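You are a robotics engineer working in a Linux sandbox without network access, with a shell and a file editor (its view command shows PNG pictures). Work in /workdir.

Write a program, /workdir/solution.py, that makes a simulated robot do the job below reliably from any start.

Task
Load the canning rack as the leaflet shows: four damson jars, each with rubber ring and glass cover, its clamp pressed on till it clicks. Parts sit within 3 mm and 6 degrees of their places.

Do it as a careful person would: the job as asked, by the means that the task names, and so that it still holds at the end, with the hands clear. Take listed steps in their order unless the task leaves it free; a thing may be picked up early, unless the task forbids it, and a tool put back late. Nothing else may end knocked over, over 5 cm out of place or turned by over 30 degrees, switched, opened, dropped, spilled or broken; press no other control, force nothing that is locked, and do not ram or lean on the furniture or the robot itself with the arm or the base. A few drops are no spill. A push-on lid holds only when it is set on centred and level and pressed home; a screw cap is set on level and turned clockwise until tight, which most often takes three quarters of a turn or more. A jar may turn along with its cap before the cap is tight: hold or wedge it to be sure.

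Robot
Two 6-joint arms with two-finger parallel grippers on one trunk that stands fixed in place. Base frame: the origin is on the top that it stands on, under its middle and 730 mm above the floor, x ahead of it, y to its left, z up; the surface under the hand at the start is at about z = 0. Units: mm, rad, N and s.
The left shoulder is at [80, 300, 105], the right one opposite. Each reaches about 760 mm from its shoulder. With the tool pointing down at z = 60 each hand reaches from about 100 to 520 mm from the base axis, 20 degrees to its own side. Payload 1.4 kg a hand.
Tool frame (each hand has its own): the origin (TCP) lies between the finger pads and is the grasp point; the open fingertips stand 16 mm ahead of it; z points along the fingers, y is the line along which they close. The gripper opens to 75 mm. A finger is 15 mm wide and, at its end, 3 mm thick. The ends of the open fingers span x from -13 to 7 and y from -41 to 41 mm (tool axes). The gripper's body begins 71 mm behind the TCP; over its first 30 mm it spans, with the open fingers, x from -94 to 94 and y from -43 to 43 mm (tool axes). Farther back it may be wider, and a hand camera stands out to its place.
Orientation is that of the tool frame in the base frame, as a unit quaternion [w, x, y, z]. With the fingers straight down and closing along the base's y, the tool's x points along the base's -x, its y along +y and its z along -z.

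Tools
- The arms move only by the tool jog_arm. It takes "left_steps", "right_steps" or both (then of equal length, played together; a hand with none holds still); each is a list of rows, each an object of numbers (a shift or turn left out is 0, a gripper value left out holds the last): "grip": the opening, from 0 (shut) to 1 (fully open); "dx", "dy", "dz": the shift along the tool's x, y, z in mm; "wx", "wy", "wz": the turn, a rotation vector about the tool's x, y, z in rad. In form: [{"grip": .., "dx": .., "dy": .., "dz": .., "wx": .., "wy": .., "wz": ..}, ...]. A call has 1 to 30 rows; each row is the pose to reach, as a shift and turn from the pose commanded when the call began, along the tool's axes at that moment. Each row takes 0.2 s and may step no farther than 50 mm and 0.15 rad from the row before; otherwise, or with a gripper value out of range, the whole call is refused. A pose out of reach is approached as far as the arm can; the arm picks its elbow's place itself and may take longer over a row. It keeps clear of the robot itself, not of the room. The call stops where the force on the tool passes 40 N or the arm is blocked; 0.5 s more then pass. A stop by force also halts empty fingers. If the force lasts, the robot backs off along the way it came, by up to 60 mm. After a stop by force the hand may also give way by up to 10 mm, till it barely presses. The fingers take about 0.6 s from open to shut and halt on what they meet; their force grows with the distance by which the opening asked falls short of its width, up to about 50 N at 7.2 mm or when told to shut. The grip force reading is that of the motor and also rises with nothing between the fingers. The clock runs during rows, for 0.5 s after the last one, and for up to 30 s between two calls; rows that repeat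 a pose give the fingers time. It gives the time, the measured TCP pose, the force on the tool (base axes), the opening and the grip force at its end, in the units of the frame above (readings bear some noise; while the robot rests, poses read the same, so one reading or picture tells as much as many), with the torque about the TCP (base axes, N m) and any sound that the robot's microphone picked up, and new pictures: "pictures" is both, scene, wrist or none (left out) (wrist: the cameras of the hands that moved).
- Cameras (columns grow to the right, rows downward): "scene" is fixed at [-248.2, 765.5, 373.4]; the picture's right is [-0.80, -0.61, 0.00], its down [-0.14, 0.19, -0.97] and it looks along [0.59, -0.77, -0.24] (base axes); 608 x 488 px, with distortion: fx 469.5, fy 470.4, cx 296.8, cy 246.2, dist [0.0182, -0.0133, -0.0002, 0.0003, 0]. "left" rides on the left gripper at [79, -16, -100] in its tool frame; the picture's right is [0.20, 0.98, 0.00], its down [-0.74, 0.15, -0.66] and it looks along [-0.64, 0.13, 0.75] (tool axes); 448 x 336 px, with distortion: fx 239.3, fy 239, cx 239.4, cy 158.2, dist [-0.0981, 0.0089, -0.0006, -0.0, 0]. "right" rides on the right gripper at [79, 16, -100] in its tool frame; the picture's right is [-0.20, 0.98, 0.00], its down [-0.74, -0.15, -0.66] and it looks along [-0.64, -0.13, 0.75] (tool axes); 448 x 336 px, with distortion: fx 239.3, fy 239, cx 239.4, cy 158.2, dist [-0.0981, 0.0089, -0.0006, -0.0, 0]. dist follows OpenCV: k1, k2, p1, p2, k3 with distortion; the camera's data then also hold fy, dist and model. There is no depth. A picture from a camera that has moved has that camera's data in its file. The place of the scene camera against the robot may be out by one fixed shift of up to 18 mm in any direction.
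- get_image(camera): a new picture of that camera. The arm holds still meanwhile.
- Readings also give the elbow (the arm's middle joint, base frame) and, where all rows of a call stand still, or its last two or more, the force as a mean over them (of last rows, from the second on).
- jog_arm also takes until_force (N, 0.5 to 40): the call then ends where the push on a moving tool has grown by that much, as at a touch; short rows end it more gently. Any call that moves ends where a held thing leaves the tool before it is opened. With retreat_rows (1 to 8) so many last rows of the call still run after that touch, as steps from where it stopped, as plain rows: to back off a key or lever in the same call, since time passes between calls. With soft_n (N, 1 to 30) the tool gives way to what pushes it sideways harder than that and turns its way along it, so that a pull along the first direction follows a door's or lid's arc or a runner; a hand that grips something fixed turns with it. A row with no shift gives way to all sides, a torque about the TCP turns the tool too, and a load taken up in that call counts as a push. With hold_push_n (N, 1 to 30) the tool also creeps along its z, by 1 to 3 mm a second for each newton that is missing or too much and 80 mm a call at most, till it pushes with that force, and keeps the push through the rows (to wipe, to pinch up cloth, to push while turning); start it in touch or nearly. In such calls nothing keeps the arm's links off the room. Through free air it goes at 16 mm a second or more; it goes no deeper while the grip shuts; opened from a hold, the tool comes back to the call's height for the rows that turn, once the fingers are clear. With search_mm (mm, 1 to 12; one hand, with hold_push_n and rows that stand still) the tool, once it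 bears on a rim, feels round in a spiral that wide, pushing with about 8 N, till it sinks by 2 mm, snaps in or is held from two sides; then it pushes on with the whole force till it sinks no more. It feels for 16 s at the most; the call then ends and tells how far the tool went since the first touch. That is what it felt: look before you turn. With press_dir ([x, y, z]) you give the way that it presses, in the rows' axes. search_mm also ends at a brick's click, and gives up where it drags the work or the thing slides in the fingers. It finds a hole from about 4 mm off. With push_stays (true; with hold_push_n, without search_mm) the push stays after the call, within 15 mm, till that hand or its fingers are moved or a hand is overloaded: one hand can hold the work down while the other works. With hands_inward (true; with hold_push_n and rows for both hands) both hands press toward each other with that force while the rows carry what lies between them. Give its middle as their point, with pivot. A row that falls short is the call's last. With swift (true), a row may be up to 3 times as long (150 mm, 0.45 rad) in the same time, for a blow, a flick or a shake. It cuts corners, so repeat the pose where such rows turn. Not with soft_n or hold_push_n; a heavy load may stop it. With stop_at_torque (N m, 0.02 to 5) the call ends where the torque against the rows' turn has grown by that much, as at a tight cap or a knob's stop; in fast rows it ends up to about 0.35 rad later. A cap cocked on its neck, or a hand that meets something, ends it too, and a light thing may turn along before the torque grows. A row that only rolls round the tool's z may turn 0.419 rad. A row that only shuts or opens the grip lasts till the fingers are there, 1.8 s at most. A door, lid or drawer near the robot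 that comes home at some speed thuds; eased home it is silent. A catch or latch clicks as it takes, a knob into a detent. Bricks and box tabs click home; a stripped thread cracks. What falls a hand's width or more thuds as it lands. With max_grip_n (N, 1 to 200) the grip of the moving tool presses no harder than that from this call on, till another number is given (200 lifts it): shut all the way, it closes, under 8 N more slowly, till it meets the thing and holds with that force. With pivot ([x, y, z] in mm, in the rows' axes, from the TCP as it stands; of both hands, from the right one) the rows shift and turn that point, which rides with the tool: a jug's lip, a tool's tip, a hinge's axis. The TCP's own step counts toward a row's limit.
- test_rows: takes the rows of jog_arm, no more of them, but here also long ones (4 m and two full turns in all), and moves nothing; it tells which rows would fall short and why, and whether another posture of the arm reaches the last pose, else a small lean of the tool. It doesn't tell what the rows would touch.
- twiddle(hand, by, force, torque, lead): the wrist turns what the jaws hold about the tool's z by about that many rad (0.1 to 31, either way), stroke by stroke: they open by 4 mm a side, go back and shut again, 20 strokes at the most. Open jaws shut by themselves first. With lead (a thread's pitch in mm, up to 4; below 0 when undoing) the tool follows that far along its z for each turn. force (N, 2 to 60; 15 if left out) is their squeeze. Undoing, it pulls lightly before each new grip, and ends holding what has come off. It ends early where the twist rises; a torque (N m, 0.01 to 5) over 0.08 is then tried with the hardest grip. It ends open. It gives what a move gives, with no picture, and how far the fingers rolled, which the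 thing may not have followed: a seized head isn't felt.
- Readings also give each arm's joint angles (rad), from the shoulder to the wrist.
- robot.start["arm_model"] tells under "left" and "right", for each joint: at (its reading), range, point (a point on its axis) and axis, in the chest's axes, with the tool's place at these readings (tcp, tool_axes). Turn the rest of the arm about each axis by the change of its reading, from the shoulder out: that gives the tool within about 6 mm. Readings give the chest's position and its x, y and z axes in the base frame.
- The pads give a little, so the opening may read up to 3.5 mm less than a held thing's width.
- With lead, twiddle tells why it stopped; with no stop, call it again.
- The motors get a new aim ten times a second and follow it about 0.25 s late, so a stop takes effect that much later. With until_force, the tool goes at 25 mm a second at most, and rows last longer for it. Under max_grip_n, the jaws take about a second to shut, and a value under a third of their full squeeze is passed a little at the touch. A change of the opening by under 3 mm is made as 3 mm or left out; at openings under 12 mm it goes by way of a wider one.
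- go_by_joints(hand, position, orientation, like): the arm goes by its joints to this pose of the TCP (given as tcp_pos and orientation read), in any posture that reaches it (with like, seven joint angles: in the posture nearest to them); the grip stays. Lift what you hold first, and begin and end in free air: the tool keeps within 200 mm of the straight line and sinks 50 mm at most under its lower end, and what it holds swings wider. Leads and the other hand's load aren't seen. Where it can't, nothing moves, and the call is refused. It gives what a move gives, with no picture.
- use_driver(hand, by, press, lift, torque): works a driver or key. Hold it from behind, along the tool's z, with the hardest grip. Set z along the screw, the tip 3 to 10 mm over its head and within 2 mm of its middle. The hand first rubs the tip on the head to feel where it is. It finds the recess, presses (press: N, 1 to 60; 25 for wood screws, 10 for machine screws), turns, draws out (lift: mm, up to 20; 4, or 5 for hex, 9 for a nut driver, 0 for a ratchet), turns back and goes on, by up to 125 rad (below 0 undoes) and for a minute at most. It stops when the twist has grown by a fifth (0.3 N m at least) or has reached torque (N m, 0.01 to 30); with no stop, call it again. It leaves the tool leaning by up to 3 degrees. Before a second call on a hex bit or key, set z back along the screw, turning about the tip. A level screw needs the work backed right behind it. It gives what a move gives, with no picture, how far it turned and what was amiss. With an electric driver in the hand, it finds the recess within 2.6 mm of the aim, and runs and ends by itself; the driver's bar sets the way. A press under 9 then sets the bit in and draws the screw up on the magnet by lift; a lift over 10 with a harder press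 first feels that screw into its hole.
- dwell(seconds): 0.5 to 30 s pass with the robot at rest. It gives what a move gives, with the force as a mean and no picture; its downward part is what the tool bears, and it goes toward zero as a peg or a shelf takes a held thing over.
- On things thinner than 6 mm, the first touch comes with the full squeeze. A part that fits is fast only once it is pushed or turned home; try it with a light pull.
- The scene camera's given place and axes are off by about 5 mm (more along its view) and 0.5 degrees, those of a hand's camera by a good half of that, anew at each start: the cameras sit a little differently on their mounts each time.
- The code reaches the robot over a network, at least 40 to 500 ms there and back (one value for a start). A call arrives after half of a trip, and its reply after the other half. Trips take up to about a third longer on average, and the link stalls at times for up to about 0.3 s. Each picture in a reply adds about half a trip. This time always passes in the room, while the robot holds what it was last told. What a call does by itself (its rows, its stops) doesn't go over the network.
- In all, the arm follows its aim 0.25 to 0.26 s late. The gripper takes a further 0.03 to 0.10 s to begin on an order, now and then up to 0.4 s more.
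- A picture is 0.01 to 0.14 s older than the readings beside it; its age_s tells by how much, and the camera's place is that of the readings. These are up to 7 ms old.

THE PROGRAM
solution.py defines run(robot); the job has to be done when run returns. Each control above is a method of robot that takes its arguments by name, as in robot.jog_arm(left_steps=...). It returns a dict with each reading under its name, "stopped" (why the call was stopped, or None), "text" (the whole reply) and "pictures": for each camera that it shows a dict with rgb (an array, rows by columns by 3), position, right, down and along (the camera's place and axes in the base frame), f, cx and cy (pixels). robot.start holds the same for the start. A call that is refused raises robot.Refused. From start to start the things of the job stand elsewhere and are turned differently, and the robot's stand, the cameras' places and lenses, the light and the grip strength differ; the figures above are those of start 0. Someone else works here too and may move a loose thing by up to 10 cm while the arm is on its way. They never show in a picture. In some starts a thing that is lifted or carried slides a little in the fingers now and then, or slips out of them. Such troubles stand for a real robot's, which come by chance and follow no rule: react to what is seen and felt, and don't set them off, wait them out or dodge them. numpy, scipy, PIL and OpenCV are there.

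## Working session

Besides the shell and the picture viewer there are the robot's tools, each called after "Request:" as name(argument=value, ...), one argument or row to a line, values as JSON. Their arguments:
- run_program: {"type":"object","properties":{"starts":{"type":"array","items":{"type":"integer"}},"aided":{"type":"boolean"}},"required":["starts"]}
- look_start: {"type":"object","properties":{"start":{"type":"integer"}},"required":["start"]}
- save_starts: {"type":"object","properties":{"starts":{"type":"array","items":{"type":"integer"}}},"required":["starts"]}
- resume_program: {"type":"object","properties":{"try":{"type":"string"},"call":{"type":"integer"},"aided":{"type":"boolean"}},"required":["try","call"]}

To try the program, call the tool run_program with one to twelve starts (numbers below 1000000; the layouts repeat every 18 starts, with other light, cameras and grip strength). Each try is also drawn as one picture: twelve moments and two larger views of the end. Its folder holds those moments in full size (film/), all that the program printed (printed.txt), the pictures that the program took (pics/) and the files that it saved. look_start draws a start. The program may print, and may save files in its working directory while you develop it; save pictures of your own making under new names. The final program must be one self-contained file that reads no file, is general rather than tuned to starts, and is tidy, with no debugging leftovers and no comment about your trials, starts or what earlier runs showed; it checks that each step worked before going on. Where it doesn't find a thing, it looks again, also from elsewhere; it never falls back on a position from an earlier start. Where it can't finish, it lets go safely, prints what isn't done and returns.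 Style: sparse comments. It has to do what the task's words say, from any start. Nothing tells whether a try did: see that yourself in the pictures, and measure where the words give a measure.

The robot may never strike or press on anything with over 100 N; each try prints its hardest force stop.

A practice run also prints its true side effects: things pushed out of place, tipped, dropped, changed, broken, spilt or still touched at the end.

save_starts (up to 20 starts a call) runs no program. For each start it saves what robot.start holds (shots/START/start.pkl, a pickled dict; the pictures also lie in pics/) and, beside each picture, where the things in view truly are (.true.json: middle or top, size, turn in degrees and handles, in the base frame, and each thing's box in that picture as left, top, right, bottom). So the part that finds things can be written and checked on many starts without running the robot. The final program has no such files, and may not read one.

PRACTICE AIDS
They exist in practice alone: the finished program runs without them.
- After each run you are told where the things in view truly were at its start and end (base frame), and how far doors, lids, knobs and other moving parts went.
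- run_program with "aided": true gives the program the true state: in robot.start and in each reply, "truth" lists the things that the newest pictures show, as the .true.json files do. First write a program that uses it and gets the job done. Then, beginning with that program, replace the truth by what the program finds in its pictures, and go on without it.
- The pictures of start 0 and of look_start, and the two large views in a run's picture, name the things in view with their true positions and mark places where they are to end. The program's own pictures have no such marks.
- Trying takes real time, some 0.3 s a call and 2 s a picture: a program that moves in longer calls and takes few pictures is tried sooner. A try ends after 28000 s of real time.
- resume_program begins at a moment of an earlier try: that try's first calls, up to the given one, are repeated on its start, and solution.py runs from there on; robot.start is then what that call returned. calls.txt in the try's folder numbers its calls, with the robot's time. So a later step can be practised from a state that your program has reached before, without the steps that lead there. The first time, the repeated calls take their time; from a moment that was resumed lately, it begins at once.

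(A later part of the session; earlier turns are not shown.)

```bash
cd /workdir && cat src/j_job.py src/z_run.py
```

```text
# ------------------------------------------------------------------ the job

STEPS = (Jar, Ring, Cover, Clamp)


class Loader(Hands):
    def loose(self, kind):
        return [thing for thing in self.things if isinstance(thing, kind) and thing.cup is None]

    def lacking(self, kind):
        return len(CUPS) - sum(isinstance(thing, kind) for thing in self.things)

    def collect(self, kind, views, confirm=True):
        """Adds the parts of a kind that the views show and that are not yet known."""
        views = [self.unobstructed(view) for view in views]
        places = self.spots(kind, views, self.lacking(kind) + kind.decoys)
        found = [self.recognise(kind, place, views, kind.reach) for place in places]
        for thing, score, _ in sorted(found, key=lambda f: -f[1]):
            if score > kind.likely - .08: say('found', thing.name, score, thing.middle, thing.tilt)
            if self.lacking(kind) and all(norm(thing.middle - other.middle) > 34 for other in self.things):
                if score > kind.likely - .07 and self.inspect(thing, .05) if confirm else score > kind.likely:
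                    self.things.append(thing)
                    self.note_stand(thing)

    def note_stand(self, thing):
        foot = thing.middle * [1, 1, 0]
        if all(fixture.distance(foot + 20 * UP) > 15 for fixture in self.fixtures):
            if isinstance(thing, Ring) and thing.on_stand:
                self.fixtures.append(Solid(frame(foot), BOARD_Z, 29.5, 33))
            elif isinstance(thing, Cover) and thing.level and 20 < thing.T[2, 3] < 26:
                self.fixtures.append(Solid(frame(foot), BOARD_Z, 26, 19))

    def survey(self):
        views = self.tune() + self.views_of(self.ground(30, 110), (250, 320), 3)
        self.balance(views)
        for kind in STEPS:
            self.collect(kind, views, confirm=False)
        for kind in STEPS:
            self.search(kind)

    def search(self, kind, near=None):
        """Looks for lacking parts, first round a place, then all over the bench."""
        ground = self.ground(25, 130)
        areas = [ground[::2], ground] if near is None else [ground[norm((ground - near)[:, :2]) < 135], ground]
        for points in areas:
            self.unknown_height = 85. * bool(self.lacking(Jar))
            if self.lacking(kind) and len(points):
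                self.collect(kind, self.views_of(points, (225, 290), 3))
        self.unknown_height = 0.

    def seat(self, kind, cup):
        return self.rack @ frame(CUPS[cup] + kind.seat * UP, about(2, np.pi / 2))

    def sits_well(self, thing, goal):
        """Measures from several sides how a part sits on the rack."""
        thing.T = goal
        for _ in range(2):
            views = [view.shifted(pos(goal) - pos(self.as_seen(view, goal))) for view in self.close_views(thing)]
            T, share = seek(thing, views, goal, [4, 4, 2, 6, 6, 4 * isinstance(thing, Clamp)], pos(goal))
            if share > thing.plain:
                break
        for view in views: note('fit', n=view.n, kind=thing.name, T=T)
        thing.T, shift = T, pos(T) - pos(goal)
        say('check', thing.name, shift, thing.tilt, share, TRUTH(thing, self.arms[0], 0, 1))
        if share < thing.plain:
            thing.T = goal
            raise Missing(f'the {thing.name} is not in its place')
        return np.all(np.array([norm(shift[:2]), shift[2], thing.tilt]) < thing.allowed)

    def square_up(self, thing, goal):
        """Shuts the fingers lightly across a jar's flange, which centres a ring or cover that lies askew on it."""
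        offset = pos(thing.T) - pos(goal) - 20 * thing.T[:3, 2]
        middle = pos(goal) + (Ring.seat - thing.seat) * UP
        axes = np.array([tool_axes(*a) for a in product(range(0, 360, 15), (0, 12, 24, 34), (0,))])
        tools = frame(middle - (FINGERTIP - 7) * axes[..., 2], axes)
        aside = 1 - np.abs(axes[:, :2, 1] @ unit(offset[:2]))
        under = [other for other in self.things if norm((other.middle - middle)[:2]) < 15]
        costs = [self.effort(arm, tools, OPENING, under) + 8 * aside for arm in self.arms]
        side, k = np.unravel_index(np.argmin(costs), np.shape(costs))
        arm, tool = self.arms[side], tools[k]
        if np.isinf(np.min(costs)):
            raise Trouble(f'no way to centre the {thing.name}')
        arm.grip(OPENING)
        self.hover(arm, tool, self.space(arm), 40)
        self.descend(arm, self.as_seen(arm.look(), tool), 20)
        arm.grip(54, 8)
        self.let_go(arm, OPENING, 40)

    def snap(self, arm, clamp):
        """Presses the held clamp down until it is heard to snap."""
        for force in (12., 20., 27., 34.):
            resting, arm.sounds = arm.read.copy(), ''
            arm.press(pos(clamp.T), force * np.array([.3, .55, .8, 1, 1, 1]))
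            say('press', force, arm.force, arm.stop, arm.sounds, TRUTH(clamp, arm, 1))
            arm.send([resting] * 2)
            if re.search('snap|click', arm.sounds):
                return True
        return False

    def mount(self, thing, cup):
        """Brings a loose part to its place on the rack, and checks it there."""
        kind = type(thing)
        goal = self.seat(kind, cup)
        aim = shifted(goal, 9 * UP * (kind is Ring))
        arm = self.fetch(thing, aim)
        for _ in range(3):
            if self.put(arm, thing, aim, on_rack=True) and (kind is not Clamp or self.snap(arm, thing)):
                break
            arm.ease()
            self.rise(arm, thing.sunk + 12)
        else:
            raise Trouble(f'the {thing.name} did not go home')
        self.release(arm)
        for _ in range(4):
            well = self.sits_well(thing, goal)
            if well or kind is Clamp:
                if not well:
                    print(f'The clamp of cup {cup + 1} has snapped on, but seems to sit askew.')
                thing.T, thing.cup = goal, cup
                return
            if kind is Jar or norm(pos(thing.T) - pos(goal)) > 9:
                break
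            self.square_up(thing, goal)
        raise Trouble(f'the {thing.name} does not sit well')

    def choose(self, kind, cup):
        """The loose part for a cup, with the cups that come after it in mind."""
        if not self.loose(kind):
            self.search(kind)
        things = self.loose(kind)
        if not things:
            raise Trouble(f'no {kind.name} was found')
        for thing in things:
            if norm((thing.middle - pos(self.seat(kind, cup)))[:2]) < 45:
                return thing
        for thing in things:
            thing.holds = kind.holds
        first = np.array([self.taking(thing)[0] for thing in things])[:, None]
        last = np.array([self.seating(things[0], self.seat(kind, later)) for later in range(cup, len(CUPS))])
        costs = np.minimum(np.minimum((first + last).min((2, 3)), first.min((2, 3)) + 8), 30)
        costs[:, 0] += .2 * costs[:, 0] + [5 * thing.failures - 99 for thing in things]
        rows, columns = linear_sum_assignment(costs)
        return things[rows[columns.argmin()]]

    def hemmed_in(self, thing):
        """Whether the loaded jars would keep the hands from a part."""
        loaded = [Solid(self.seat(Jar, cup), 0, Clamp.seat + Clamp.high + 8, Clamp.radius + 4) for cup in range(len(CUPS))]
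        now = self.taking(thing)[0].min()
        self.fixtures += loaded
        later = self.taking(thing)[0].min()
        del self.fixtures[-len(loaded):]
        return later > now + 3

    def make_way(self):
        """Moves the parts that could not be taken later."""
        for _ in range(6):
            for thing in [thing for thing in self.things if not isinstance(thing, Jar) and self.hemmed_in(thing)][:1]:
                try:
                    if self.relocate(thing):
                        self.fetch(thing, self.seat(type(thing), 0), direct=False)
                except Trouble as trouble:
                    say('TROUBLE', repr(trouble))
                    self.free_hands()

    def load(self, kind, cup):
        """Tries a few times to get a part of a kind onto a cup; tells what kept it from that."""
        reason = None
        for _ in range(8):
            thing = None
            try:
                thing = self.choose(kind, cup)
                if self.relocate(thing):
                    self.mount(thing, cup)
                    return None
                reason = f'the {kind.name} kept going missing'
            except Trouble as trouble:
                reason = trouble
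                say('TROUBLE', repr(trouble))
                if thing is None:
                    break
                thing.failures += 1
                self.free_hands()
                self.relocate(thing)
        return reason

    def relocate(self, thing):
        """Makes sure of how a loose part lies, and searches for it if it is gone."""
        if self.inspect(thing, .04 * min(thing.failures, 3)):
            return True
        say('GONE', thing.name, thing.middle)
        self.things.remove(thing)
        self.search(type(thing), thing.middle)
        return False

    def free_hands(self):
        for arm in self.arms:
            if arm.aim is not None:
                arm.shunned.append(arm.aim)
            try:
                arm.ease()
                if arm.held:
                    self.set_aside(arm)
                elif arm.aim is not None:
                    self.rise(arm, 25)
            except Trouble as trouble:
                say('TROUBLE2', repr(trouble))
            self.let_go(arm, OPENING, 0)

    def work(self):
        self.survey()
        keep(self)
        self.make_way()
        self.fill(STEPS)

    def fill(self, steps):
        cups = list(range(len(CUPS)))
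        for kind in steps:
            for cup in list(cups):
                if any(isinstance(t, kind) and t.cup == cup for t in self.things): continue
                reason = self.load(kind, cup)
                if reason:
                    print(f'Not done: cup {cup + 1} lacks its {kind.name} and what goes on it ({reason}).')
                    cups.remove(cup)
                keep(self)

    def withdraw(self):
        self.free_hands()
        for arm in sorted(self.arms, key=lambda arm: -norm(arm.angles - arm.parked)):
            try:
                self.park(arm)
            except Trouble:
                self.rise(arm, 100)


def run(robot):
    loader = Loader(robot)
    try:
        loader.work()
    except (Trouble, robot.Refused) as trouble:
        print(f'Not done: the rack is not fully loaded ({trouble}).')
    loader.withdraw()
```

```bash
cd /workdir && cat src/c_view.py src/f_things.py
```

```text
# ----------------------------------------------------------------- pictures

# Finger points: (tool x, distance outwards from the pad, tool z).
FINGER_SECTIONS = np.array([[[6.3, 0, 15.5], [6.3, 2.5, 15.5], [-6.5, 0, 15.5], [-6.5, 2.5, 15.5]],
                            [[6.3, 1, -12], [6.3, 7.3, -12], [-33, 1, -12], [-33, 4, -12]],
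                            [[6.3, 3, -62], [6.3, 28.5, -62], [-78, 3, -62], [-60, 24, -62]]])
FINGER_OUTLINES = {-1: [[-52.3, 2.5, -36], [-7.2, -.15, 14], [5.6, .26, 15.15], [6.2, 2.5, 15.3], [6.3, 7.3, -12],
                        [5.9, 25.1, -53.8], [6.1, 25, -62]],
                   1: [[5.5, 23.6, -68], [6.1, 23, -50.9], [6.6, 21.6, -47], [6.4, 7.1, -12], [6.3, 2.35, 15.2],
                       [5.3, .07, 15.4], [-6.8, .06, 14.55], [-54.9, 4, -34]]}


def finger_points(points, side, gap):
    return (np.asarray(points, float) + [0, gap / 2, 0]) * [1, side, 1]


class View:
    """A hand camera's picture with the camera's frame."""

    def __init__(self, picture, arm):
        self.rgb = np.asarray(picture['rgb'])
        self.K = np.array([[picture['f'], 0, picture['cx']],
                           [0, picture.get('fy', picture['f']), picture['cy']], [0, 0, 1.]])
        self.dist = np.array(picture.get('dist', np.zeros(5)), float)
        self.arm, self.gap, self.uncorrected = arm, arm.gap, arm.uncorrected
        self.update()

    @property
    def log(self):
        return np.log(self.rgb.astype(np.float32) + 16)

    def update(self):
        self.tool = forward(self.arm.base, self.uncorrected + self.arm.error(self.uncorrected))
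        self.camera = self.tool @ self.arm.mount
        self.free = np.zeros(self.rgb.shape[:2], np.uint8)
        self.free[3:246, 3:-3] = 1
        for side, k in product((-1, 1), (0, 1)):
            corners = finger_points(FINGER_SECTIONS[k:k + 2].reshape(-1, 3), side, self.gap)
            fine = np.linspace(corners[:, None], corners[None], 5).reshape(-1, 3)
            hull = cv2.convexHull(np.round(self.project(fine, self.arm.mount)).astype(np.int32))
            cv2.fillConvexPoly(self.free, hull, 0)
        self.free = cv2.erode(self.free, np.ones((3, 3), np.uint8))

    def project(self, points, camera=None):
        camera = self.camera if camera is None else camera
        X = (np.asarray(points, float) - pos(camera)) @ rot(camera)
        z = np.maximum(X[..., 2], 1e-3)
        x, y = X[..., 0] / z, X[..., 1] / z
        r = np.minimum(x * x + y * y, 3)
        k1, k2, p1, p2, k3 = self.dist
        g = 1 + r * (k1 + r * (k2 + r * k3))
        return np.stack([(x * g + 2 * p1 * x * y + p2 * (r + 2 * x * x)) * self.K[0, 0] + self.K[0, 2],
                         (y * g + p1 * (r + 2 * y * y) + 2 * p2 * x * y) * self.K[1, 1] + self.K[1, 2]], -1)

    def rays(self, uv):
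        uv = np.asarray(uv, float)
        flat = cv2.undistortPointsIter(uv.reshape(-1, 1, 2), self.K, self.dist, None, None, (3, 20, 1e-9))
        rays = np.c_[flat.reshape(-1, 2), np.ones(len(flat))] @ rot(self.camera).T
        return rays.reshape(uv.shape[:-1] + (3,))

    def on_level(self, uv, z):
        d = self.rays(uv)
        return pos(self.camera) + d * ((z - self.camera[2, 3]) / np.minimum(d[..., 2], -1e-3))[..., None]

    def without(self, points):
        """This view with the part of the picture that some points span left out."""
        view = copy(self)
        view.free = self.free.copy()
        if np.min((points - pos(self.camera)) @ self.camera[:3, 2]) < 30:
            return view
        hull = cv2.convexHull(np.round(np.clip(self.project(points), -999, 999)).astype(np.int32))
        cv2.fillConvexPoly(view.free, hull, 0)
        cv2.polylines(view.free, [hull], True, 0, 5)
        return view

    def shifted(self, by):
        view = copy(self)
        view.camera = shifted(self.camera, by)
        return view

    def open_at(self, uv):
        """Whether pixels show the room rather than the hand."""
        return sample(self.free, uv) > 0


def sample(image, uv):
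    flat = np.clip(uv, -9, 9999).reshape(-1, 2).astype(np.float32)
    n = len(flat)
    flat = np.r_[flat, np.zeros((-n % 512 if n else 512, 2), np.float32)].reshape(-1, 512, 2)
    out = cv2.remap(image, flat, None, cv2.INTER_LINEAR, borderMode=cv2.BORDER_REPLICATE)
    return out.reshape((-1,) + image.shape[2:])[:n].reshape(uv.shape[:-1] + image.shape[2:])


# An outline is an array of rows: point, tangent and the colour step expected on crossing it
# from the tangent's right to its left in the picture (zero for a step of any kind).

ANY_STEP = np.zeros(3)
BRIGHTER = np.ones(3) / 3


def along_lines(corners, step=ANY_STEP, spacing=2.5):
    rows = []
    for a, b in zip(np.asarray(corners, float), np.asarray(corners, float)[1:]):
        n = max(int(norm(b - a) / spacing), 2)
        u = (np.arange(n)[:, None] + .7) / (n + .4)
        rows.append(np.c_[a + u * (b - a), np.tile(np.r_[unit(b - a), step], (n, 1))])
    return np.concatenate(rows)


def along_circle(radius, z, step=ANY_STEP, n=64):
    p = circle(radius, z, n)
    return np.c_[p, unit(np.cross(UP, p)), np.tile(step, (n, 1))]


def place_outline(view, outline, T):
    """Pixels and unit normals of an outline."""
    uv = view.project(apply(T, outline[:, :3]))
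    t = unit(view.project(apply(T, outline[:, :3] + .2 * outline[:, 3:6])) - uv)
    return uv, np.stack([t[..., 1], -t[..., 0]], -1)


def step_strength(change, expected):
    if expected.any():
        return np.einsum('...i,...i', change, expected.astype(np.float32))
    r, g, b = np.moveaxis(change, -1, 0)
    return np.sqrt(((r + g + b) / 3) ** 2 + (r - g) ** 2 + (g - b) ** 2 + (b - r) ** 2)


@lru_cache(24)
def slopes(view, blur):
    gy, gx = np.gradient(cv2.GaussianBlur(view.log, (0, 0), blur) * blur, axis=(0, 1))
    return gx, gy


def support(view, outline, uv, normals, blur, cap=.06, strict=.7):
    x, y = (sample(g, uv) for g in slopes(view, blur))
    nx, ny = normals[..., :1].astype(np.float32), normals[..., 1:].astype(np.float32)
    across = step_strength(x * nx + y * ny, outline[:, 6:])
    along = np.abs(step_strength(x * ny - y * nx, outline[:, 6:]))
    seen = view.open_at(uv)
    return (np.tanh((across - strict * along) / cap) * seen).sum(-1) / np.maximum(seen.sum(-1), .5 * len(outline))


def edge_score(view, outline, frames, blur=1., **how):
    """Mean support, 0 to 1, that the picture gives an outline at each of many frames."""
    parts = np.array_split(frames, 1 + len(frames) * len(outline) // 100000)
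    return np.concatenate([support(view, outline, *place_outline(view, outline, part), blur, **how) for part in parts])


def nearest_edges(smooth, uv, normals, expected, reach):
    t = np.arange(-reach - 1, reach + 1.01, .5)
    profile = sample(smooth, uv[:, None] + normals[:, None] * t[:, None])
    g = step_strength(profile[:, 2:] - profile[:, :-2], expected[:, None])
    a, b, c, t = g[:, :-2], g[:, 1:-1], g[:, 2:], t[2:-2]
    merit = np.where((b >= a) & (b >= c) & (b > 0), np.tanh(b / .08) * np.exp(-.6 * (t / reach) ** 2), 0)
    rows, k = np.arange(len(uv)), merit.argmax(1)
    a, b, c = a[rows, k], b[rows, k], c[rows, k]
    offset = t[k] + .5 * np.clip((a - c) / (2 * (a - 2 * b + c) - 1e-9), -1, 1)
    return offset, np.where(merit[rows, k] > 0, np.tanh((b / .025) ** 2), 0)


def moved(T, x, pivot):
    """T shifted by x[:3] and turned by x[3:] (degrees) about the pivot."""
    R = turn(np.radians(x[..., 3:]))
    return frame(pivot + x[..., :3] + R @ (pos(T) - pivot), R @ rot(T))


def fit_outline(views, outline_of, start, spread, reaches, pivot, guess, trust=1.):
    """Move a frame until its outline lies on the edges in the views.

    spread is a 6 x k matrix whose columns are the expected ways (mm, degrees) off from start, and trust
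    weighs the edges against it. Returns the frame and the share of the outline that found an edge."""
    spread = np.diag(spread) if np.ndim(spread) == 1 else spread
    smooth = [cv2.GaussianBlur(view.log, (0, 0), .7) for view in views]
    k = spread.shape[1]
    x = np.linalg.lstsq(spread, guess, rcond=None)[0]
    for reach in reaches:
        frames = moved(start, np.r_[[x], x + .01 * np.eye(k)] @ spread.T, pivot)
        rates, offsets, weights, total = [], [], [], 0
        for view, image in zip(views, smooth):
            outline = outline_of(view, frames[0])
            total += len(outline)
            uv, n = place_outline(view, outline, frames)
            seen = view.open_at(uv[0])
            offset, weight = nearest_edges(image, uv[0, seen], n[0, seen], outline[seen, 6:], reach)
            rates.append(np.sum((uv[1:] - uv[0]) * n[0], -1).T[seen] / .01)
            offsets.append(offset)
            weights.append(weight)
        J, offset, weight = map(np.concatenate, (rates, offsets, weights))
        d = np.zeros(k)
        for scale in np.array([1, .6, .4, .3, .3]) * reach:
            w = weight / (1 + ((J @ d - offset) / scale) ** 2) ** 2
            d = np.linalg.solve(J.T @ (J * w[:, None]) + np.eye(k), J.T @ (w * offset) - x)
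        x = x + d
    share = np.sum(weight / (1 + ((J @ d - offset) / .8) ** 4)) / max(len(offset), .4 * total, 1)
    firmness = J.T @ (J * w[:, None])
    x = np.linalg.solve(firmness + np.eye(k) / trust, firmness @ x + x)
    return moved(start, spread @ x, pivot), share


def find_mount(views):
    """The camera's place on the hand, from the open fingers in several pictures."""
    view = copy(views[0])
    arm = view.arm
    view.rgb = np.mean([v.rgb for v in views], 0)
    view.camera, view.free = arm.nominal_mount, np.ones_like(view.free)
    outline = np.concatenate([along_lines(finger_points(corners, side * arm.sign, view.gap), -arm.sign * BRIGHTER)
                              for side, corners in FINGER_OUTLINES.items()])
    steps = np.arange(-8, 8.1)
    shifts = np.array(list(product(steps, steps, steps[::2]))) @ rot(view.camera).T
    best = shifts[edge_score(view, outline, frame(shifts), 1.5, cap=.15).argmax()]
    T, share = fit_outline([view], lambda *_: outline, frame(), [3, 3, 3, .25, .25, .25], (4, 3, 2, 2),
                           pos(view.camera), np.r_[best, 0, 0, 0])
    return inv(T) @ arm.nominal_mount, share


# ---------------------------------------------------------------- the parts
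# Round parts have their frame under their middle, a clamp under the middle of its back.

ORANGE = np.array([.85, -.95, .1])
PURPLE = np.array([.3, -1.3, .4])
GREEN = np.array([-1., 1., 0])
NEAR, FAR, BOTH = 1, -1, 0
FINGERTIP = 15.5


def round_outline(eye, circles, walls):
    """Outline of a turned shape seen from eye; the steps are those on going inwards."""
    parts = []
    for radius, z, side, step in circles:
        rows = along_circle(radius, z, step if eye[2] > z else -step)
        facing = unit(rows[:, :2]) @ eye[:2] - radius
        parts.append(rows[(facing * side >= 0)])
    for radius, low, high, step in walls:
        if norm(eye[:2]) > radius + 8:
            for side in (-1, 1):
                t = np.arctan2(eye[1], eye[0]) + side * np.arccos(radius / norm(eye[:2]))
                ends = [[radius * np.cos(t), radius * np.sin(t), z] for z in (low, high)[::side]]
                parts.append(along_lines(ends, step))
    return np.concatenate(parts)


class Holds:
    """Ways to take a part: tool frames in the part's frame, with the part's width there and a cost."""

    def __init__(self, rows):
        tips, axes, self.widths, self.costs = map(np.array, zip(*rows))
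        self.gaps = np.where(self.widths < 8, 10, np.minimum(self.widths + 18, OPENING))
        self.frames = frame(tips - FINGERTIP * axes[..., 2], axes)

    def picked(self, indices):
        holds = copy(self)
        holds.__dict__ = {name: values[indices] for name, values in vars(self).items()}
        return holds

    def varied(self, shallower):
        """These holds, followed by some that lean a little otherwise or go less deep."""
        changes = np.array([frame([0, 0, FINGERTIP - back], about(1, np.radians(lean))) @ frame([0, 0, -FINGERTIP])
                            for back, lean in product((0, shallower), (0, -4, 4, -8, 8, -12, 12))])
        holds = self.picked(np.tile(np.arange(len(self.costs)), len(changes)))
        holds.frames = (self.frames @ changes[:, None]).reshape(-1, 4, 4)
        holds.costs[len(self.costs):] += 1
        return holds


class Thing:
    turns, fine_turns = (frame(R=about(2, np.arange(n) * 2 * np.pi / n)) for n in (24, 360))
    strict, decoys, reach, on_stand = .7, 1, 15, False

    def __init__(self, T):
        self.T = T
        self.cup = self.hold = self.width = None
        self.failures = 0

    @property
    def centre(self):
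        return np.array([0, 0, (self.low + self.high) / 2])

    @property
    def middle(self):
        return apply(self.T, [self.centre])[0]

    @property
    def tilt(self):
        return angle_between(self.T[:3, 2], UP)

    @property
    def level(self):
        return abs(wrap(self.tilt, 90)) < 4

    @property
    def on_rack(self):
        """Whether it lies on one of the rack's jars."""
        return self.hold is None and self.middle[2] > 75

    @property
    def corners(self):
        return np.r_[circle(self.radius, self.low, 12), circle(self.radius, self.high, 12)]

    @property
    def skin(self):
        return np.concatenate([circle(self.radius - .8, z, 24) for z in (self.low, self.centre[2], self.high)])

    def apart(self, A, B):
        """About how far (mm) it would move from one frame to another, its symmetry aside."""
        C = inv(A) @ B
        axes = [1, 0, 1] if len(self.turns) == 2 else [0, 0, 1]
        spin = np.abs(np.abs(rot(C).diagonal()) * [1, 0, 0] + rot(C).diagonal() * [0, 0, 1] - 1) @ axes
        return norm(apply(C, [self.centre])[0] - self.centre) + self.radius * np.sqrt(2 * spin)

    def outline(self, view, T):
        return self.seen_from(apply(inv(T), [pos(view.camera)])[0])

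    def score(self, view, T):
        return edge_score(view, self.outline(view, T), T[None], strict=self.strict)[0]

    def solid(self):
        return Solid(self.T, self.low, self.high, self.radius)

    def resting(self, place, R):
        """Its frame when turned by R, with its middle over a point and its lowest corner on that point's level."""
        p = np.asarray(place, float) - R @ self.centre
        p[..., 2] = np.asarray(place)[..., 2] - (self.corners @ R.swapaxes(-1, -2))[..., 2].min(-1)
        return frame(p, R)


def spun(count, R, lift=0, span=360):
    return [(about(2, np.radians(span * k / count)) @ R, lift) for k in range(count)]


def jar_holds():
    for lean in (0, 10, 20, 30):
        R = tool_axes(0, lean)
        yield [0, 0, 60] + 14 * R[:, 2], R, 57, 0
    for lean in (-135, -112, -90, -68, -55, -50, -45, -40, -35, -20, 35, 40, 45, 50, 55, 68, 90, 112, 135):
        R = tool_axes(0, lean)
        yield [0, 0, 42 if abs(lean) < 60 else 34] + 11 * R[:, 2], R, 57, .3


class Jar(Thing):
    name, low, high, radius = 'jar', 0., 70., 29.
    holds, mass, squeeze = Holds(jar_holds()), .15, 40
    sure, slack = .28, [2, .4, 2.5, .5, 4, 0]
    rests = np.r_[[np.eye(3)], about(2, np.arange(8) * np.pi / 4) @ about(1, np.radians(88))]
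    postures, leans = spun(1, np.eye(3)) + spun(30, rests[1]), (14,)
    usual_level, faint, likely = 45., .03, .25
    seat, sunk, standoff, plain, allowed = 0., CUP_HEIGHT, 6., .3, (3.5, 2, 4)

    def seen_from(self, eye):
        slant = angle_between(eye - [0, 0, 50], UP)
        circles = []
        if slant > 32:
            circles += [(27.3, 58, NEAR, -PURPLE * np.sign(eye[2] - 58))]
        if slant > 38:
            circles += [(26.2, 1.4, NEAR if eye[2] > 1 else FAR, PURPLE)]
        if slant < 68:
            circles += [(19.2, 70, NEAR, PURPLE), (19.9, 61.5, FAR, PURPLE), (26.8, 58, FAR, PURPLE)]
        return round_outline(eye, circles, [(26.2, 4, 56, PURPLE)] * int(slant > 38))

    def score(self, view, T):
        """With the faint glass of the flange, which tells the mouth from the bottom."""
        eye = apply(inv(T), [pos(view.camera)])[0]
        side = FAR if eye[2] > 65 else NEAR
        glass = round_outline(eye, [(29, 65, side, GREEN)] + [(22, 70, side, GREEN)] * int(eye[2] > 20), [(29, 58, 65, GREEN)])
        return super().score(view, T) + .7 * edge_score(view, glass, T[None])[0]


def ring_holds():
    for lean, outer in product((0, 12, 24, 34), (-1, 1)):
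        yield [0, 25.75 * outer, -2 + lean / 17], tool_axes(0, lean), 5.5, lean / 30
    for lean, outer in product((0, 10, 20), (-1, 1)):
        yield [0, 25.75 * outer, .1 + lean / 9], tool_axes(0, lean), 5.5, 4 + lean / 10


class Ring(Thing):
    name, low, high, radius = 'ring', 0., 2.5, 28.5
    holds, mass, squeeze = Holds(ring_holds()), 0, 12
    sure, slack = .33, [2.5, 1, 2, 7, 8, 7]
    rests = about(1, np.array([0.]))
    postures, leans = spun(1, rests[0]) + spun(1, rests[0], 14) + spun(8, about(1, .24)) + spun(12, about(1, .49)), ()
    usual_level, faint, likely = 22., .004, .35
    seat, sunk, standoff, plain, allowed = 65., 0., 4., .4, (3.3, 1.2, 3)

    @property
    def on_stand(self):
        return self.tilt < 12 and 23 < self.middle[2] < 32

    def resting(self, place, R):
        return shifted(super().resting(place, R), 2.5 * UP)

    def seen_from(self, eye):
        under, over = (0, 2.5) if eye[2] > 1 else (2.5, 0)
        return round_outline(eye, [(28.5, under, NEAR, ORANGE), (28.5, over, FAR, ORANGE),
                                   (23, over, NEAR, -ORANGE), (23, under, FAR, -ORANGE)], [])


def cover_holds():
    for lean in (0, 10, 20, 30, 40):
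        R = tool_axes(0, lean)
        yield [0, 0, 6] + (4.5 - lean / 10) * R[:, 2], R, 57.5, lean / 60


class Cover(Thing):
    name, low, high, radius = 'cover', 0., 11., 29.
    holds, mass, squeeze = Holds(cover_holds()), .04, 30
    sure, slack = .3, [2, .4, 2, 1, 4, 0]
    rests = about(1, np.array([0.]))
    postures, leans = spun(1, rests[0]) + spun(1, rests[0], 11) + spun(8, about(1, .3)), ()
    usual_level, faint, likely = 26., .003, .25
    seat, sunk, standoff, plain, allowed = 67., 2.5, 5.5, .42, (3.3, 1, 4)

    def seen_from(self, eye):
        under, over = (0, 10) if eye[2] > 5 else (10, 0)
        if self.on_rack:
            return round_outline(eye, [(29, 9.3, FAR, GREEN)], [])
        return round_outline(eye, [(29, under, NEAR, GREEN), (29, over, FAR, GREEN)], [(29, 1, 9, GREEN)])


def clamp_sheets():
    side = np.array([[32.5, -23.5], [30.3, -19], [30.7, .6]])
    side = np.r_[side, side[::-1] * [-1, 1]]
    sheets = [[[a[0], -7, a[1]], [a[0], 7, a[1]], [b[0], 7, b[1]], [b[0], -7, b[1]]] for a, b in zip(side, side[1:])]
    sheets += [[[28.2, y, .6], [23.3, y, 9.5], [-23.3, y, 9.5], [-28.2, y, .6]] for y in (-6.6, 6.6)]
    edges = [along_lines([[x, y, z] for x, z in side], spacing=2) for y in (-7, 7)]
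    edges += [along_lines(sheet, spacing=2) for sheet in sheets[5:]]
    edges += [along_lines([[x, -7, z], [x, 7, z]], spacing=2) for x, z in side[[0, 2, 3, 5]]]
    return np.array(sheets, float), np.concatenate(edges)


def clamp_holds():
    for size, side in product((0, 12, 24, 36, 54, 70, 90, 110, 126, 132, 138, 144, 160, 180), (-1, 1)):
        if side > 0 or size % 180:
            R = tool_axes(90, side * size)
            yield [0, 0, -9] + 4 * abs(np.cos(np.radians(2 * size))) * R[:, 2], R, 63, .3
    for size in (-126, -110, -90, -70, -54, 54, 70, 90, 110, 126):
        R = tool_axes(90, size)
        yield [0, 0, -9] + (4 * abs(np.cos(np.radians(2 * size))) - 4) * R[:, 2], R, 63, 3
    for size, side in product((38, 42, 46, 52), (-1, 1)):
        yield [0, 0, -4.5], tool_axes(90, side * size), 63, .5
    for lean in (-24, -12, 0, 12, 24, 36):
        R = tool_axes(0, lean)
        yield [0, 0, 2 + abs(lean) / 10], R, 14, 0
    for lean, side in product((-36, -24, 0, 12, 24, 36, 44), (-1, 1)):
        R = about(0, side * np.pi / 2) @ tool_axes(0, lean)
        yield [0, 0, 4.8] + 4 * abs(np.cos(np.radians(2 * lean))) * R[:, 2], R, 10, 1


class Clamp(Thing):
    name, low, high, radius = 'clamp', -23.5, 9.5, 33.
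    holds, mass, squeeze = Holds(clamp_holds()), 0, 35
    sure, slack = .3, [2, .5, 2, 1, 2, 1]
    turns = fine_turns = frame(R=about(2, np.array([0, np.pi])))
    rests = np.array([R for R, _ in spun(6, np.eye(3), 0, 180) + spun(12, about(0, np.pi / 2)) + spun(4, about(0, np.pi), 0, 180)])
    postures = spun(30, about(0, np.pi / 2)) + spun(15, np.eye(3), 0, 180) + spun(15, about(0, np.pi), 0, 180)
    leans, strict, decoys, reach = (13, 26), 1.6, 6, 24
    usual_level, faint, likely = 18., .01, .25
    seat, sunk, standoff, plain, allowed = 77., 23.5, 9., .3, (4.5, 3, 7)
    sheets, edges = clamp_sheets()
    skin = edges[::2, :3]
    corners = np.array([[x * s, y, z] for x, z in ((32.7, -23.5), (31.2, 1.2), (23.3, 9.5)) for s in (-1, 1) for y in (-7, 7)])

    def seen_from(self, eye):
        points = self.edges[:, :3]
        rays = unit(eye - points)
        normals = unit(np.cross(self.sheets[:, 1] - self.sheets[:, 0], self.sheets[:, 2] - self.sheets[:, 1]))
        far = np.sum((self.sheets[:, 0] - points[:, None]) * normals, -1) / (rays @ normals.T + 1e-9)
        hits = points[:, None] + far[..., None] * rays[:, None]
        inwards = unit(np.cross(normals[:, None], np.roll(self.sheets, -1, 1) - self.sheets))
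        inside = np.all(np.sum((hits[:, :, None] - self.sheets) * inwards, -1) > -.5, -1)
        return self.edges[~np.any(inside & (far > 2), 1) & (norm(np.cross(rays, self.edges[:, 3:6])) > .3)]

    def solid(self):
        return Solid(self.T, self.low, self.high, 0, (32.5, 7))
```

```bash
cd /workdir && cat src/g_bench.py src/h_find.py
```

```text
# ---------------------------------------------------------------- the bench

BOARD_HALF = (165., 462.)


class Bench:
    """The robot with what it knows of the things before it."""

    def __init__(self, robot):
        self.arms = [Arm(robot, 'left'), Arm(robot, 'right')]
        self.rng = np.random.default_rng(1)
        self.rack = None
        self.things, self.fixtures = [], []
        self.unknown_height = 100.
        self.sightings = []

    def other(self, arm):
        return self.arms[arm is self.arms[0]]

    @property
    def furniture(self):
        """The robot's mast and feet, and the leaflet."""
        solids = [Solid(frame([15, 0, 0]), 0, 70, 55), Solid(frame(MAST[0], aligning(UP, MAST[1] - MAST[0])), 0, 900, 32)]
        solids += [Solid(arm.nominal_base, -105, -101, 0, (40, 102)) for arm in self.arms]
        if self.rack is None:
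            return solids + [Solid(frame([800, 0, 0]), 0, 300, 0, (290, 900))]
        foot = self.rack @ frame([BOARD_HALF[0] + 8, 345, -PLATE_Z], about(1, .61))
        return solids + [Solid(foot @ frame([90, 0, 0]), -20, 335, 0, (90, 228))]

    def solids(self, skip=()):
        solids = [Solid(frame(), -500, self.unknown_height, 3000)] + self.furniture
        if self.rack is not None:
            solids.append(Solid(self.rack, -100, BOARD_Z - PLATE_Z, 0, BOARD_HALF))
            solids.append(Solid(self.rack, -8, CUP_HEIGHT, PLATE_RADIUS))
            solids += [Solid(self.rack @ frame([0, y, 0]), 0, 56 - PLATE_Z, 0, (32, 6)) for y in (-110, 110)]
        return solids + self.fixtures + [thing.solid() for thing in self.things if thing not in skip]

    def space(self, arm, skip=(), gap=None, held=None):
        other = self.other(arm)
        return Space(arm, self.solids(skip), arm_balls(other, other.parked, OPENING), gap, held)

    def travel(self, arm, goal, space=None, speed=35.):
        """Through free air to the given joint angles."""
        other = self.other(arm)
        space = space or self.space(arm)
        space = Space(arm, space.solids, arm_balls(other, other.angles, other.gap), space.gap, space.held)
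        for _ in range(3):
            path = space.route(arm.angles, goal, self.rng)
            if path is None:
                raise Trouble('no clear way')
            arm.aim = None
            if arm.follow(path[1:] if len(path) > 1 else path, speed):
                return
        raise Trouble('the arm was stopped on its way')

    def park(self, arm):
        if np.abs(arm.angles - arm.parked).max() > .1:
            self.travel(arm, arm.parked)

    def vantages(self, arm, target, distance, slant=40., spread=(50, 25), count=3000, margin=25):
        """Joint poses from which the camera has the target in the clear part of its picture."""
        rng = self.rng
        heading, lean = rng.uniform(0, 2 * np.pi, count), np.radians(slant) * np.sqrt(rng.uniform(0, 1, count))
        ray = np.c_[np.sin(lean) * np.cos(heading), np.sin(lean) * np.sin(heading), -np.cos(lean)]
        aim = unit(np.c_[rng.uniform(-1, 1, (count, 2)) * spread / 239 + [-.04, -.33], np.ones(count)])
        R = turn(ray * rng.uniform(0, 2 * np.pi, (count, 1))) @ aligning(aim, ray)
        a = arm.solve(frame(target - ray * rng.uniform(*distance, (count, 1)), R) @ inv(arm.mount))
        a = a[(arm.room(a) > .08) & (np.abs(a[:, 4]) < .8)][:300]
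        return a[self.space(arm).clearance(a) > margin] if len(a) else a

    def look_from(self, arm, choices):
        """A view from the first of the joint poses that the arm can get to."""
        for a in choices[:5]:
            try:
                self.travel(arm, a)
                return arm.look()
            except Trouble:
                continue
        return None

    def views_of(self, points, distance, times, slant=35.):
        """Views that show each of some points a few times, from different sides."""
        poses, owners, eyes, shown = [], [], [], []
        for arm in self.arms:
            targets = points[self.rng.integers(len(points), size=6000)]
            a = self.vantages(arm, targets, distance, slant, count=len(targets))
            cameras = forward(arm.base, a) @ arm.mount
            view = arm.view or arm.look()
            poses += list(a)
            owners += [arm] * len(a)
            eyes += list(pos(cameras))
            shown += list(view.open_at(view.project(apply(inv(cameras), points), np.eye(4))))
        if not poses:
            return []
        rays = np.array(eyes)[:, None] - points
        worth = np.array(shown) * np.clip((1.45 * distance[1] - norm(rays)) / (.45 * distance[1]), 0, 1)
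        rays, need, picked = unit(rays), np.full(len(points), float(times)), []
        while len(picked) < 40:
            gain = np.minimum(worth, need) @ need
            k = gain.argmax()
            if gain[k] < max(.4, len(points) / 60):
                break
            picked.append(k)
            need = np.maximum(need - worth[k], 0)
            worth = worth * np.minimum(norm(rays - rays[k]) / .6 + (worth[k] < .3), 1)
        views = []
        for arm in sorted(self.arms, key=lambda arm: -norm(arm.angles - arm.parked)):
            own = [poses[k] for k in picked if owners[k] is arm]
            if own:
                self.park(self.other(arm))
                views += self.tour(arm, own)
        return views

    def tour(self, arm, poses):
        views = []
        while poses:
            a = poses.pop(int(np.argmin(norm(poses - arm.angles))))
            views += filter(None, [self.look_from(arm, [a])])
        return views

    def ground(self, step, margin):
        """A grid over the board and the table round it."""
        reach = np.array(BOARD_HALF) + margin
        points = apply(self.rack, [[x, y, 0] for x, y in product(*(np.arange(-r, r + 1, step) for r in reach))])
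        near = np.min([norm(points - pos(arm.base)) for arm in self.arms], 0) < 680
        return points[near & (points[:, 0] > 50) & np.all([s.distance(points + [0, 0, 40]) > 0 for s in self.furniture], 0)]

    def note_rack(self, view):
        T = sight_rack(view, self.rack)
        if T is not None:
            self.sightings.append((view, inv(view.camera) @ T))
        return T

    def find_rack(self, arm):
        for x, y in product((360, 260, 460), (0, 180, -180, 360, -360)):
            choices = self.vantages(arm, np.array([x, y, PLATE_Z]), (230, 300))
            view = self.look_from(arm, choices[np.argsort(norm(choices - arm.angles))])
            T = view and sight_rack(view)
            if T is not None:
                return max((T @ frame(R=about(2, k * np.pi / 2)) for k in range(4)), key=lambda F: F[0, 0])
        return None

    def tune(self):
        """Find the rack, and by it each arm's errors."""
        for arm in self.arms[::-1]:
            self.park(arm)
        views = []
        for arm in self.arms:
            if self.rack is None:
                T = self.find_rack(arm)
                if T is None:
                    self.park(arm)
                    continue
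                self.rack = frame([T[0, 3], T[1, 3], PLATE_Z], about(2, np.arctan2(T[1, 0], T[0, 0])))
            choices = self.vantages(arm, pos(self.rack), (190, 290), 45)
            picked = [choices[np.argmin(norm(choices - arm.angles))]]
            while len(picked) < 7:
                apart = norm((choices[:, None] - picked) * [1, 2, 2, 1.5, 1, .5]).min(1)
                picked.append(choices[np.argsort(-apart)[len(choices) // 20]])
            own = self.tour(arm, picked)
            arm.mount, share = find_mount(own)
            for view in own:
                view.update()
                self.note_rack(view)
            self.rack, error = calibrate(self.arms, self.sightings, self.rack)
            say('tune', arm.side, share, len(self.sightings), error, pos(self.rack), np.degrees(arm.offsets))
            self.park(arm)
            views += own
        for view in views:
            view.update()
        return views


# ------------------------------------------------------------ finding things

MAP_STEP = 2.5


def seek(thing, views, T, spread, pivot, count=1200):
    """The frame near T at which a part's outline best fits the views, and the share of it that does.

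    spread is as for fit_outline."""
    rng = np.random.default_rng(0)
    spread = np.diag(spread) if np.ndim(spread) == 1 else spread
    outlines = [thing.outline(view, T) for view in views]
    best = np.zeros((1, spread.shape[1]))
    for size, blur in ((1.2, 2), (.45, 1.3), (.2, 1)):
        x = np.r_[best, best[rng.integers(len(best), size=count)] + rng.normal(0, size, (count, best.shape[1]))]
        frames = moved(T, x @ spread.T, pivot)
        scores = np.mean([edge_score(view, outline, frames, blur) for view, outline in zip(views, outlines)], 0)
        order, best = np.argsort(.006 * np.sum(x * x, 1) - scores), []
        for k in order[:200]:
            if len(best) < 8 and all(norm(x[k] - b) > size for b in best):
                best.append(x[k])
        best = np.array(best)
    fits = [fit_outline(views, thing.outline, T, spread, (2.5, 2, 1.5), pivot, spread @ x, .08) for x in best[:3]]
    return max(zip(fits, best), key=lambda f: f[0][1] - .005 * f[1] @ f[1])[0]


def blurred(image, mm):
    return cv2.GaussianBlur(image, (0, 0), mm / MAP_STEP)


def hoop(radius, width):
    g = np.arange(-18, 19) * MAP_STEP
    weights = np.exp(-((np.hypot(g, g[:, None]) - radius) / width) ** 2)
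    return weights / weights.sum()


def likeness(kind, colour, seen):
    """A map that peaks where a part of some kind may lie, from one picture laid flat on the bench."""
    r, g, b = np.moveaxis(colour, -1, 0)
    if kind is Jar:
        return blurred(np.clip(np.minimum(r - g, b - g + .1), 0, .4) * seen, 13)
    if kind is Ring:
        return cv2.filter2D(np.clip(np.minimum(r - g - .25, g - b), 0, .3) * seen, -1, hoop(25.7, 5.5) - hoop(25.7, 11))
    if kind is Cover:
        return cv2.filter2D(np.clip(g - r, -.05, .2) * seen, -1, hoop(25, 5.5) - hoop(25, 11))
    x, y = np.gradient(r + g + b)
    weight = cv2.erode(seen, np.ones((3, 3))) / (x * x + y * y + .1)
    xx, xy, yy = (blurred(v * weight, 13) for v in (x * x, x * y, y * y))
    return cv2.filter2D((xx + yy) / 2 - np.hypot((xx - yy) / 2, xy), -1, hoop(24, 14))


def clear_views(views, point, count):
    """The nearest views that have most of a point's surroundings in sight."""
    def merit(view):
        return np.mean(view.open_at(view.project(point + circle(28, 0, 12)))) ** 3 / norm(pos(view.camera) - point)

    return sorted((view for view in views if merit(view) > 1 / 1000), key=merit)[-count:]


class Finder(Bench):
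    def floor(self, points):
        own = (points - pos(self.rack)) @ rot(self.rack)
        level = BOARD_Z * np.all(np.abs(own[..., :2]) < BOARD_HALF, -1)
        level = np.where(norm(own[..., :2]) < PLATE_RADIUS, PLATE_Z, level)
        for thing in self.things:
            if thing.cup is not None:
                top = thing.T[2, 3] + (Ring.seat if isinstance(thing, Jar) else thing.high)
                level = np.maximum(level, top * (norm((points - thing.middle)[..., :2]) < thing.radius))
        return level

    def unobstructed(self, view, sought=None):
        """A view without the known parts, other than a sought one and those that it may lie on."""
        for thing in self.things:
            if sought is None or (thing is not sought and norm((thing.middle - sought.middle)[:2]) > 55):
                view = view.without(apply(thing.T, thing.corners))
        return view

    def balance(self, views):
        """Takes the board's colour as each camera's grey."""
        points = self.ground(20, -20) + [0, 0, BOARD_Z - PLATE_Z]
        for arm in self.arms:
            pixels = [(view, view.project(points)) for view in views if view.arm is arm]
            arm.tint = np.median(np.concatenate([sample(view.log, uv)[view.open_at(uv)] for view, uv in pixels]), 0)

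    def spots(self, kind, views, count, level=None):
        """The likeliest places for a kind of part, leaving out those of parts already known."""
        axes = (np.arange(-half - 150, half + 150, MAP_STEP) for half in BOARD_HALF)
        own = np.stack(np.meshgrid(*axes, [0], indexing='ij'), -1)[:, :, 0]
        points = apply(self.rack, own)
        points[..., 2] = kind.usual_level if level is None else level
        fixed = self.furniture + self.fixtures * (kind is Clamp)
        taken = [(solid, z, 12) for solid in fixed for z in (2, 22)]
        taken += [(thing.solid(), thing.middle[2], 8) for thing in self.things]
        free = np.all([solid.distance(points * [1, 1, 0] + [0, 0, z]) > margin for solid, z, margin in taken], 0)
        beyond = np.max(np.abs(own[..., :2]) - BOARD_HALF, -1)
        plain = free & ((kind is not Clamp) | ((np.abs(beyond) > 4) & (beyond < 125)))
        total, weight = np.zeros(free.shape), 1.
        for view in views:
            uv = view.project(points)
            seen = (view.open_at(uv) & (norm(points - pos(view.camera)) < 450)).astype(np.float32)
            if seen.any():
                total += likeness(kind, sample(view.log, uv) - view.arm.tint.astype(np.float32), seen * plain)
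                weight += blurred(seen, 13)
        merit = free * (beyond < 108) * total / weight * np.where(norm(own) < PLATE_RADIUS + 25, .25, 1)
        places = []
        while len(places) < count and merit.max() > kind.faint:
            places.append(points[np.unravel_index(merit.argmax(), merit.shape)])
            merit = merit * (norm(points - places[-1]) > 38)
        return places

    def edges_near(self, place, reach):
        """Directions along the board's edges near a place, with the board to their left."""
        own = apply(inv(self.rack), [place])[0]
        return [np.cross(UP, self.rack[:3, k] * np.sign(own[k])) for k in (0, 1) if abs(abs(own[k]) - BOARD_HALF[k]) < reach]

    def postures(self, kind, place):
        """Turns and lifts with which a part may lie at a place, also leaning on the board's edge."""
        leans = [turn(edge * np.radians(lean)) for edge in self.edges_near(place, 42) for lean in kind.leans]
        return kind.postures + [(lean @ R, 0) for lean in leans for R, lift in kind.postures if not lift]

    def doubt(self, thing, mm):
        """By how much a resting part may be off the frame that it is thought to have."""
        spin = 0 if thing.tilt < 4 and not isinstance(thing, Clamp) else 20 if isinstance(thing, Ring) else 4
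        if thing.level and not self.edges_near(thing.middle, 25):
            return [mm, mm, .6, .2, .2, spin]
        return [mm, mm, 1.5, 4, 4, spin]

    def recognise(self, kind, place, views, reach):
        """The part of some kind that best fits the views near a place, its score, and that of its best rival."""
        thing, views = kind(frame(place)), clear_views(views, place, 6)
        if not views:
            return thing, 0., 0.
        steps = np.arange(-reach, reach + 1, 3.)
        places = np.array([place + [x, y, 0] for x, y in product(steps, steps) if np.hypot(x, y) <= reach + 1])
        found = []
        for R, lift in self.postures(kind, place):
            frames = frame(places - R @ thing.centre, R)
            skin = apply(frames, thing.skin)
            frames[:, 2, 3] += (self.floor(skin) - skin[..., 2]).max(1) + lift
            middle, scores = frames[len(frames) // 2], 0
            for view in views:
                blur = round(1000 / norm(place - pos(view.camera))) / 2
                outline = thing.outline(view, middle)[::2]
                uv, normals = place_outline(view, outline, middle)
                ends = view.project(apply(frames, [thing.centre]))
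                scores = scores + support(view, outline, uv + ends - ends[len(ends) // 2], normals, blur)
            found.append((scores.max(), frames[scores.argmax()]))
        fits = []
        for _, T in sorted(found, key=lambda f: -f[0]):
            if len(fits) < 5 and all(thing.apart(T, F) > 6 for F, _, _ in fits):
                fits.append((T, *self.refine(thing, views, T)))
        _, thing.T, score = max(fits, key=lambda f: f[2])
        return thing, score, max([s for _, T, s in fits if thing.apart(T, thing.T) > 7], default=0.)

    def refine(self, thing, views, T):
        thing.T = T
        T, _ = seek(thing, views, T, self.doubt(thing, 2), thing.middle, 300)
        return T, np.mean([thing.score(view, T) for view in views])

    def close_views(self, thing):
        return self.views_of(thing.middle + circle(35, 0, 6), (175, 215), 3, 50)

    def inspect(self, thing, margin=0.):
        """Finds from close by how a part lies; tells whether it is there."""
        views, place = [], thing.middle
        for _ in range(2):
            views += [self.unobstructed(view, thing) for view in self.close_views(thing)]
            seen, score, rival = self.recognise(type(thing), place, views, 21)
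            say('inspect', thing.name, len(views), score, rival, seen.middle, seen.tilt, TRUTH(seen, self.arms[0], 0, 1))
            if score > thing.likely + .08 and (score > rival + .08 or isinstance(thing, (Ring, Cover))):
                break
        if score > thing.likely + margin:
            thing.T = seen.T
        return score > thing.likely + margin
```

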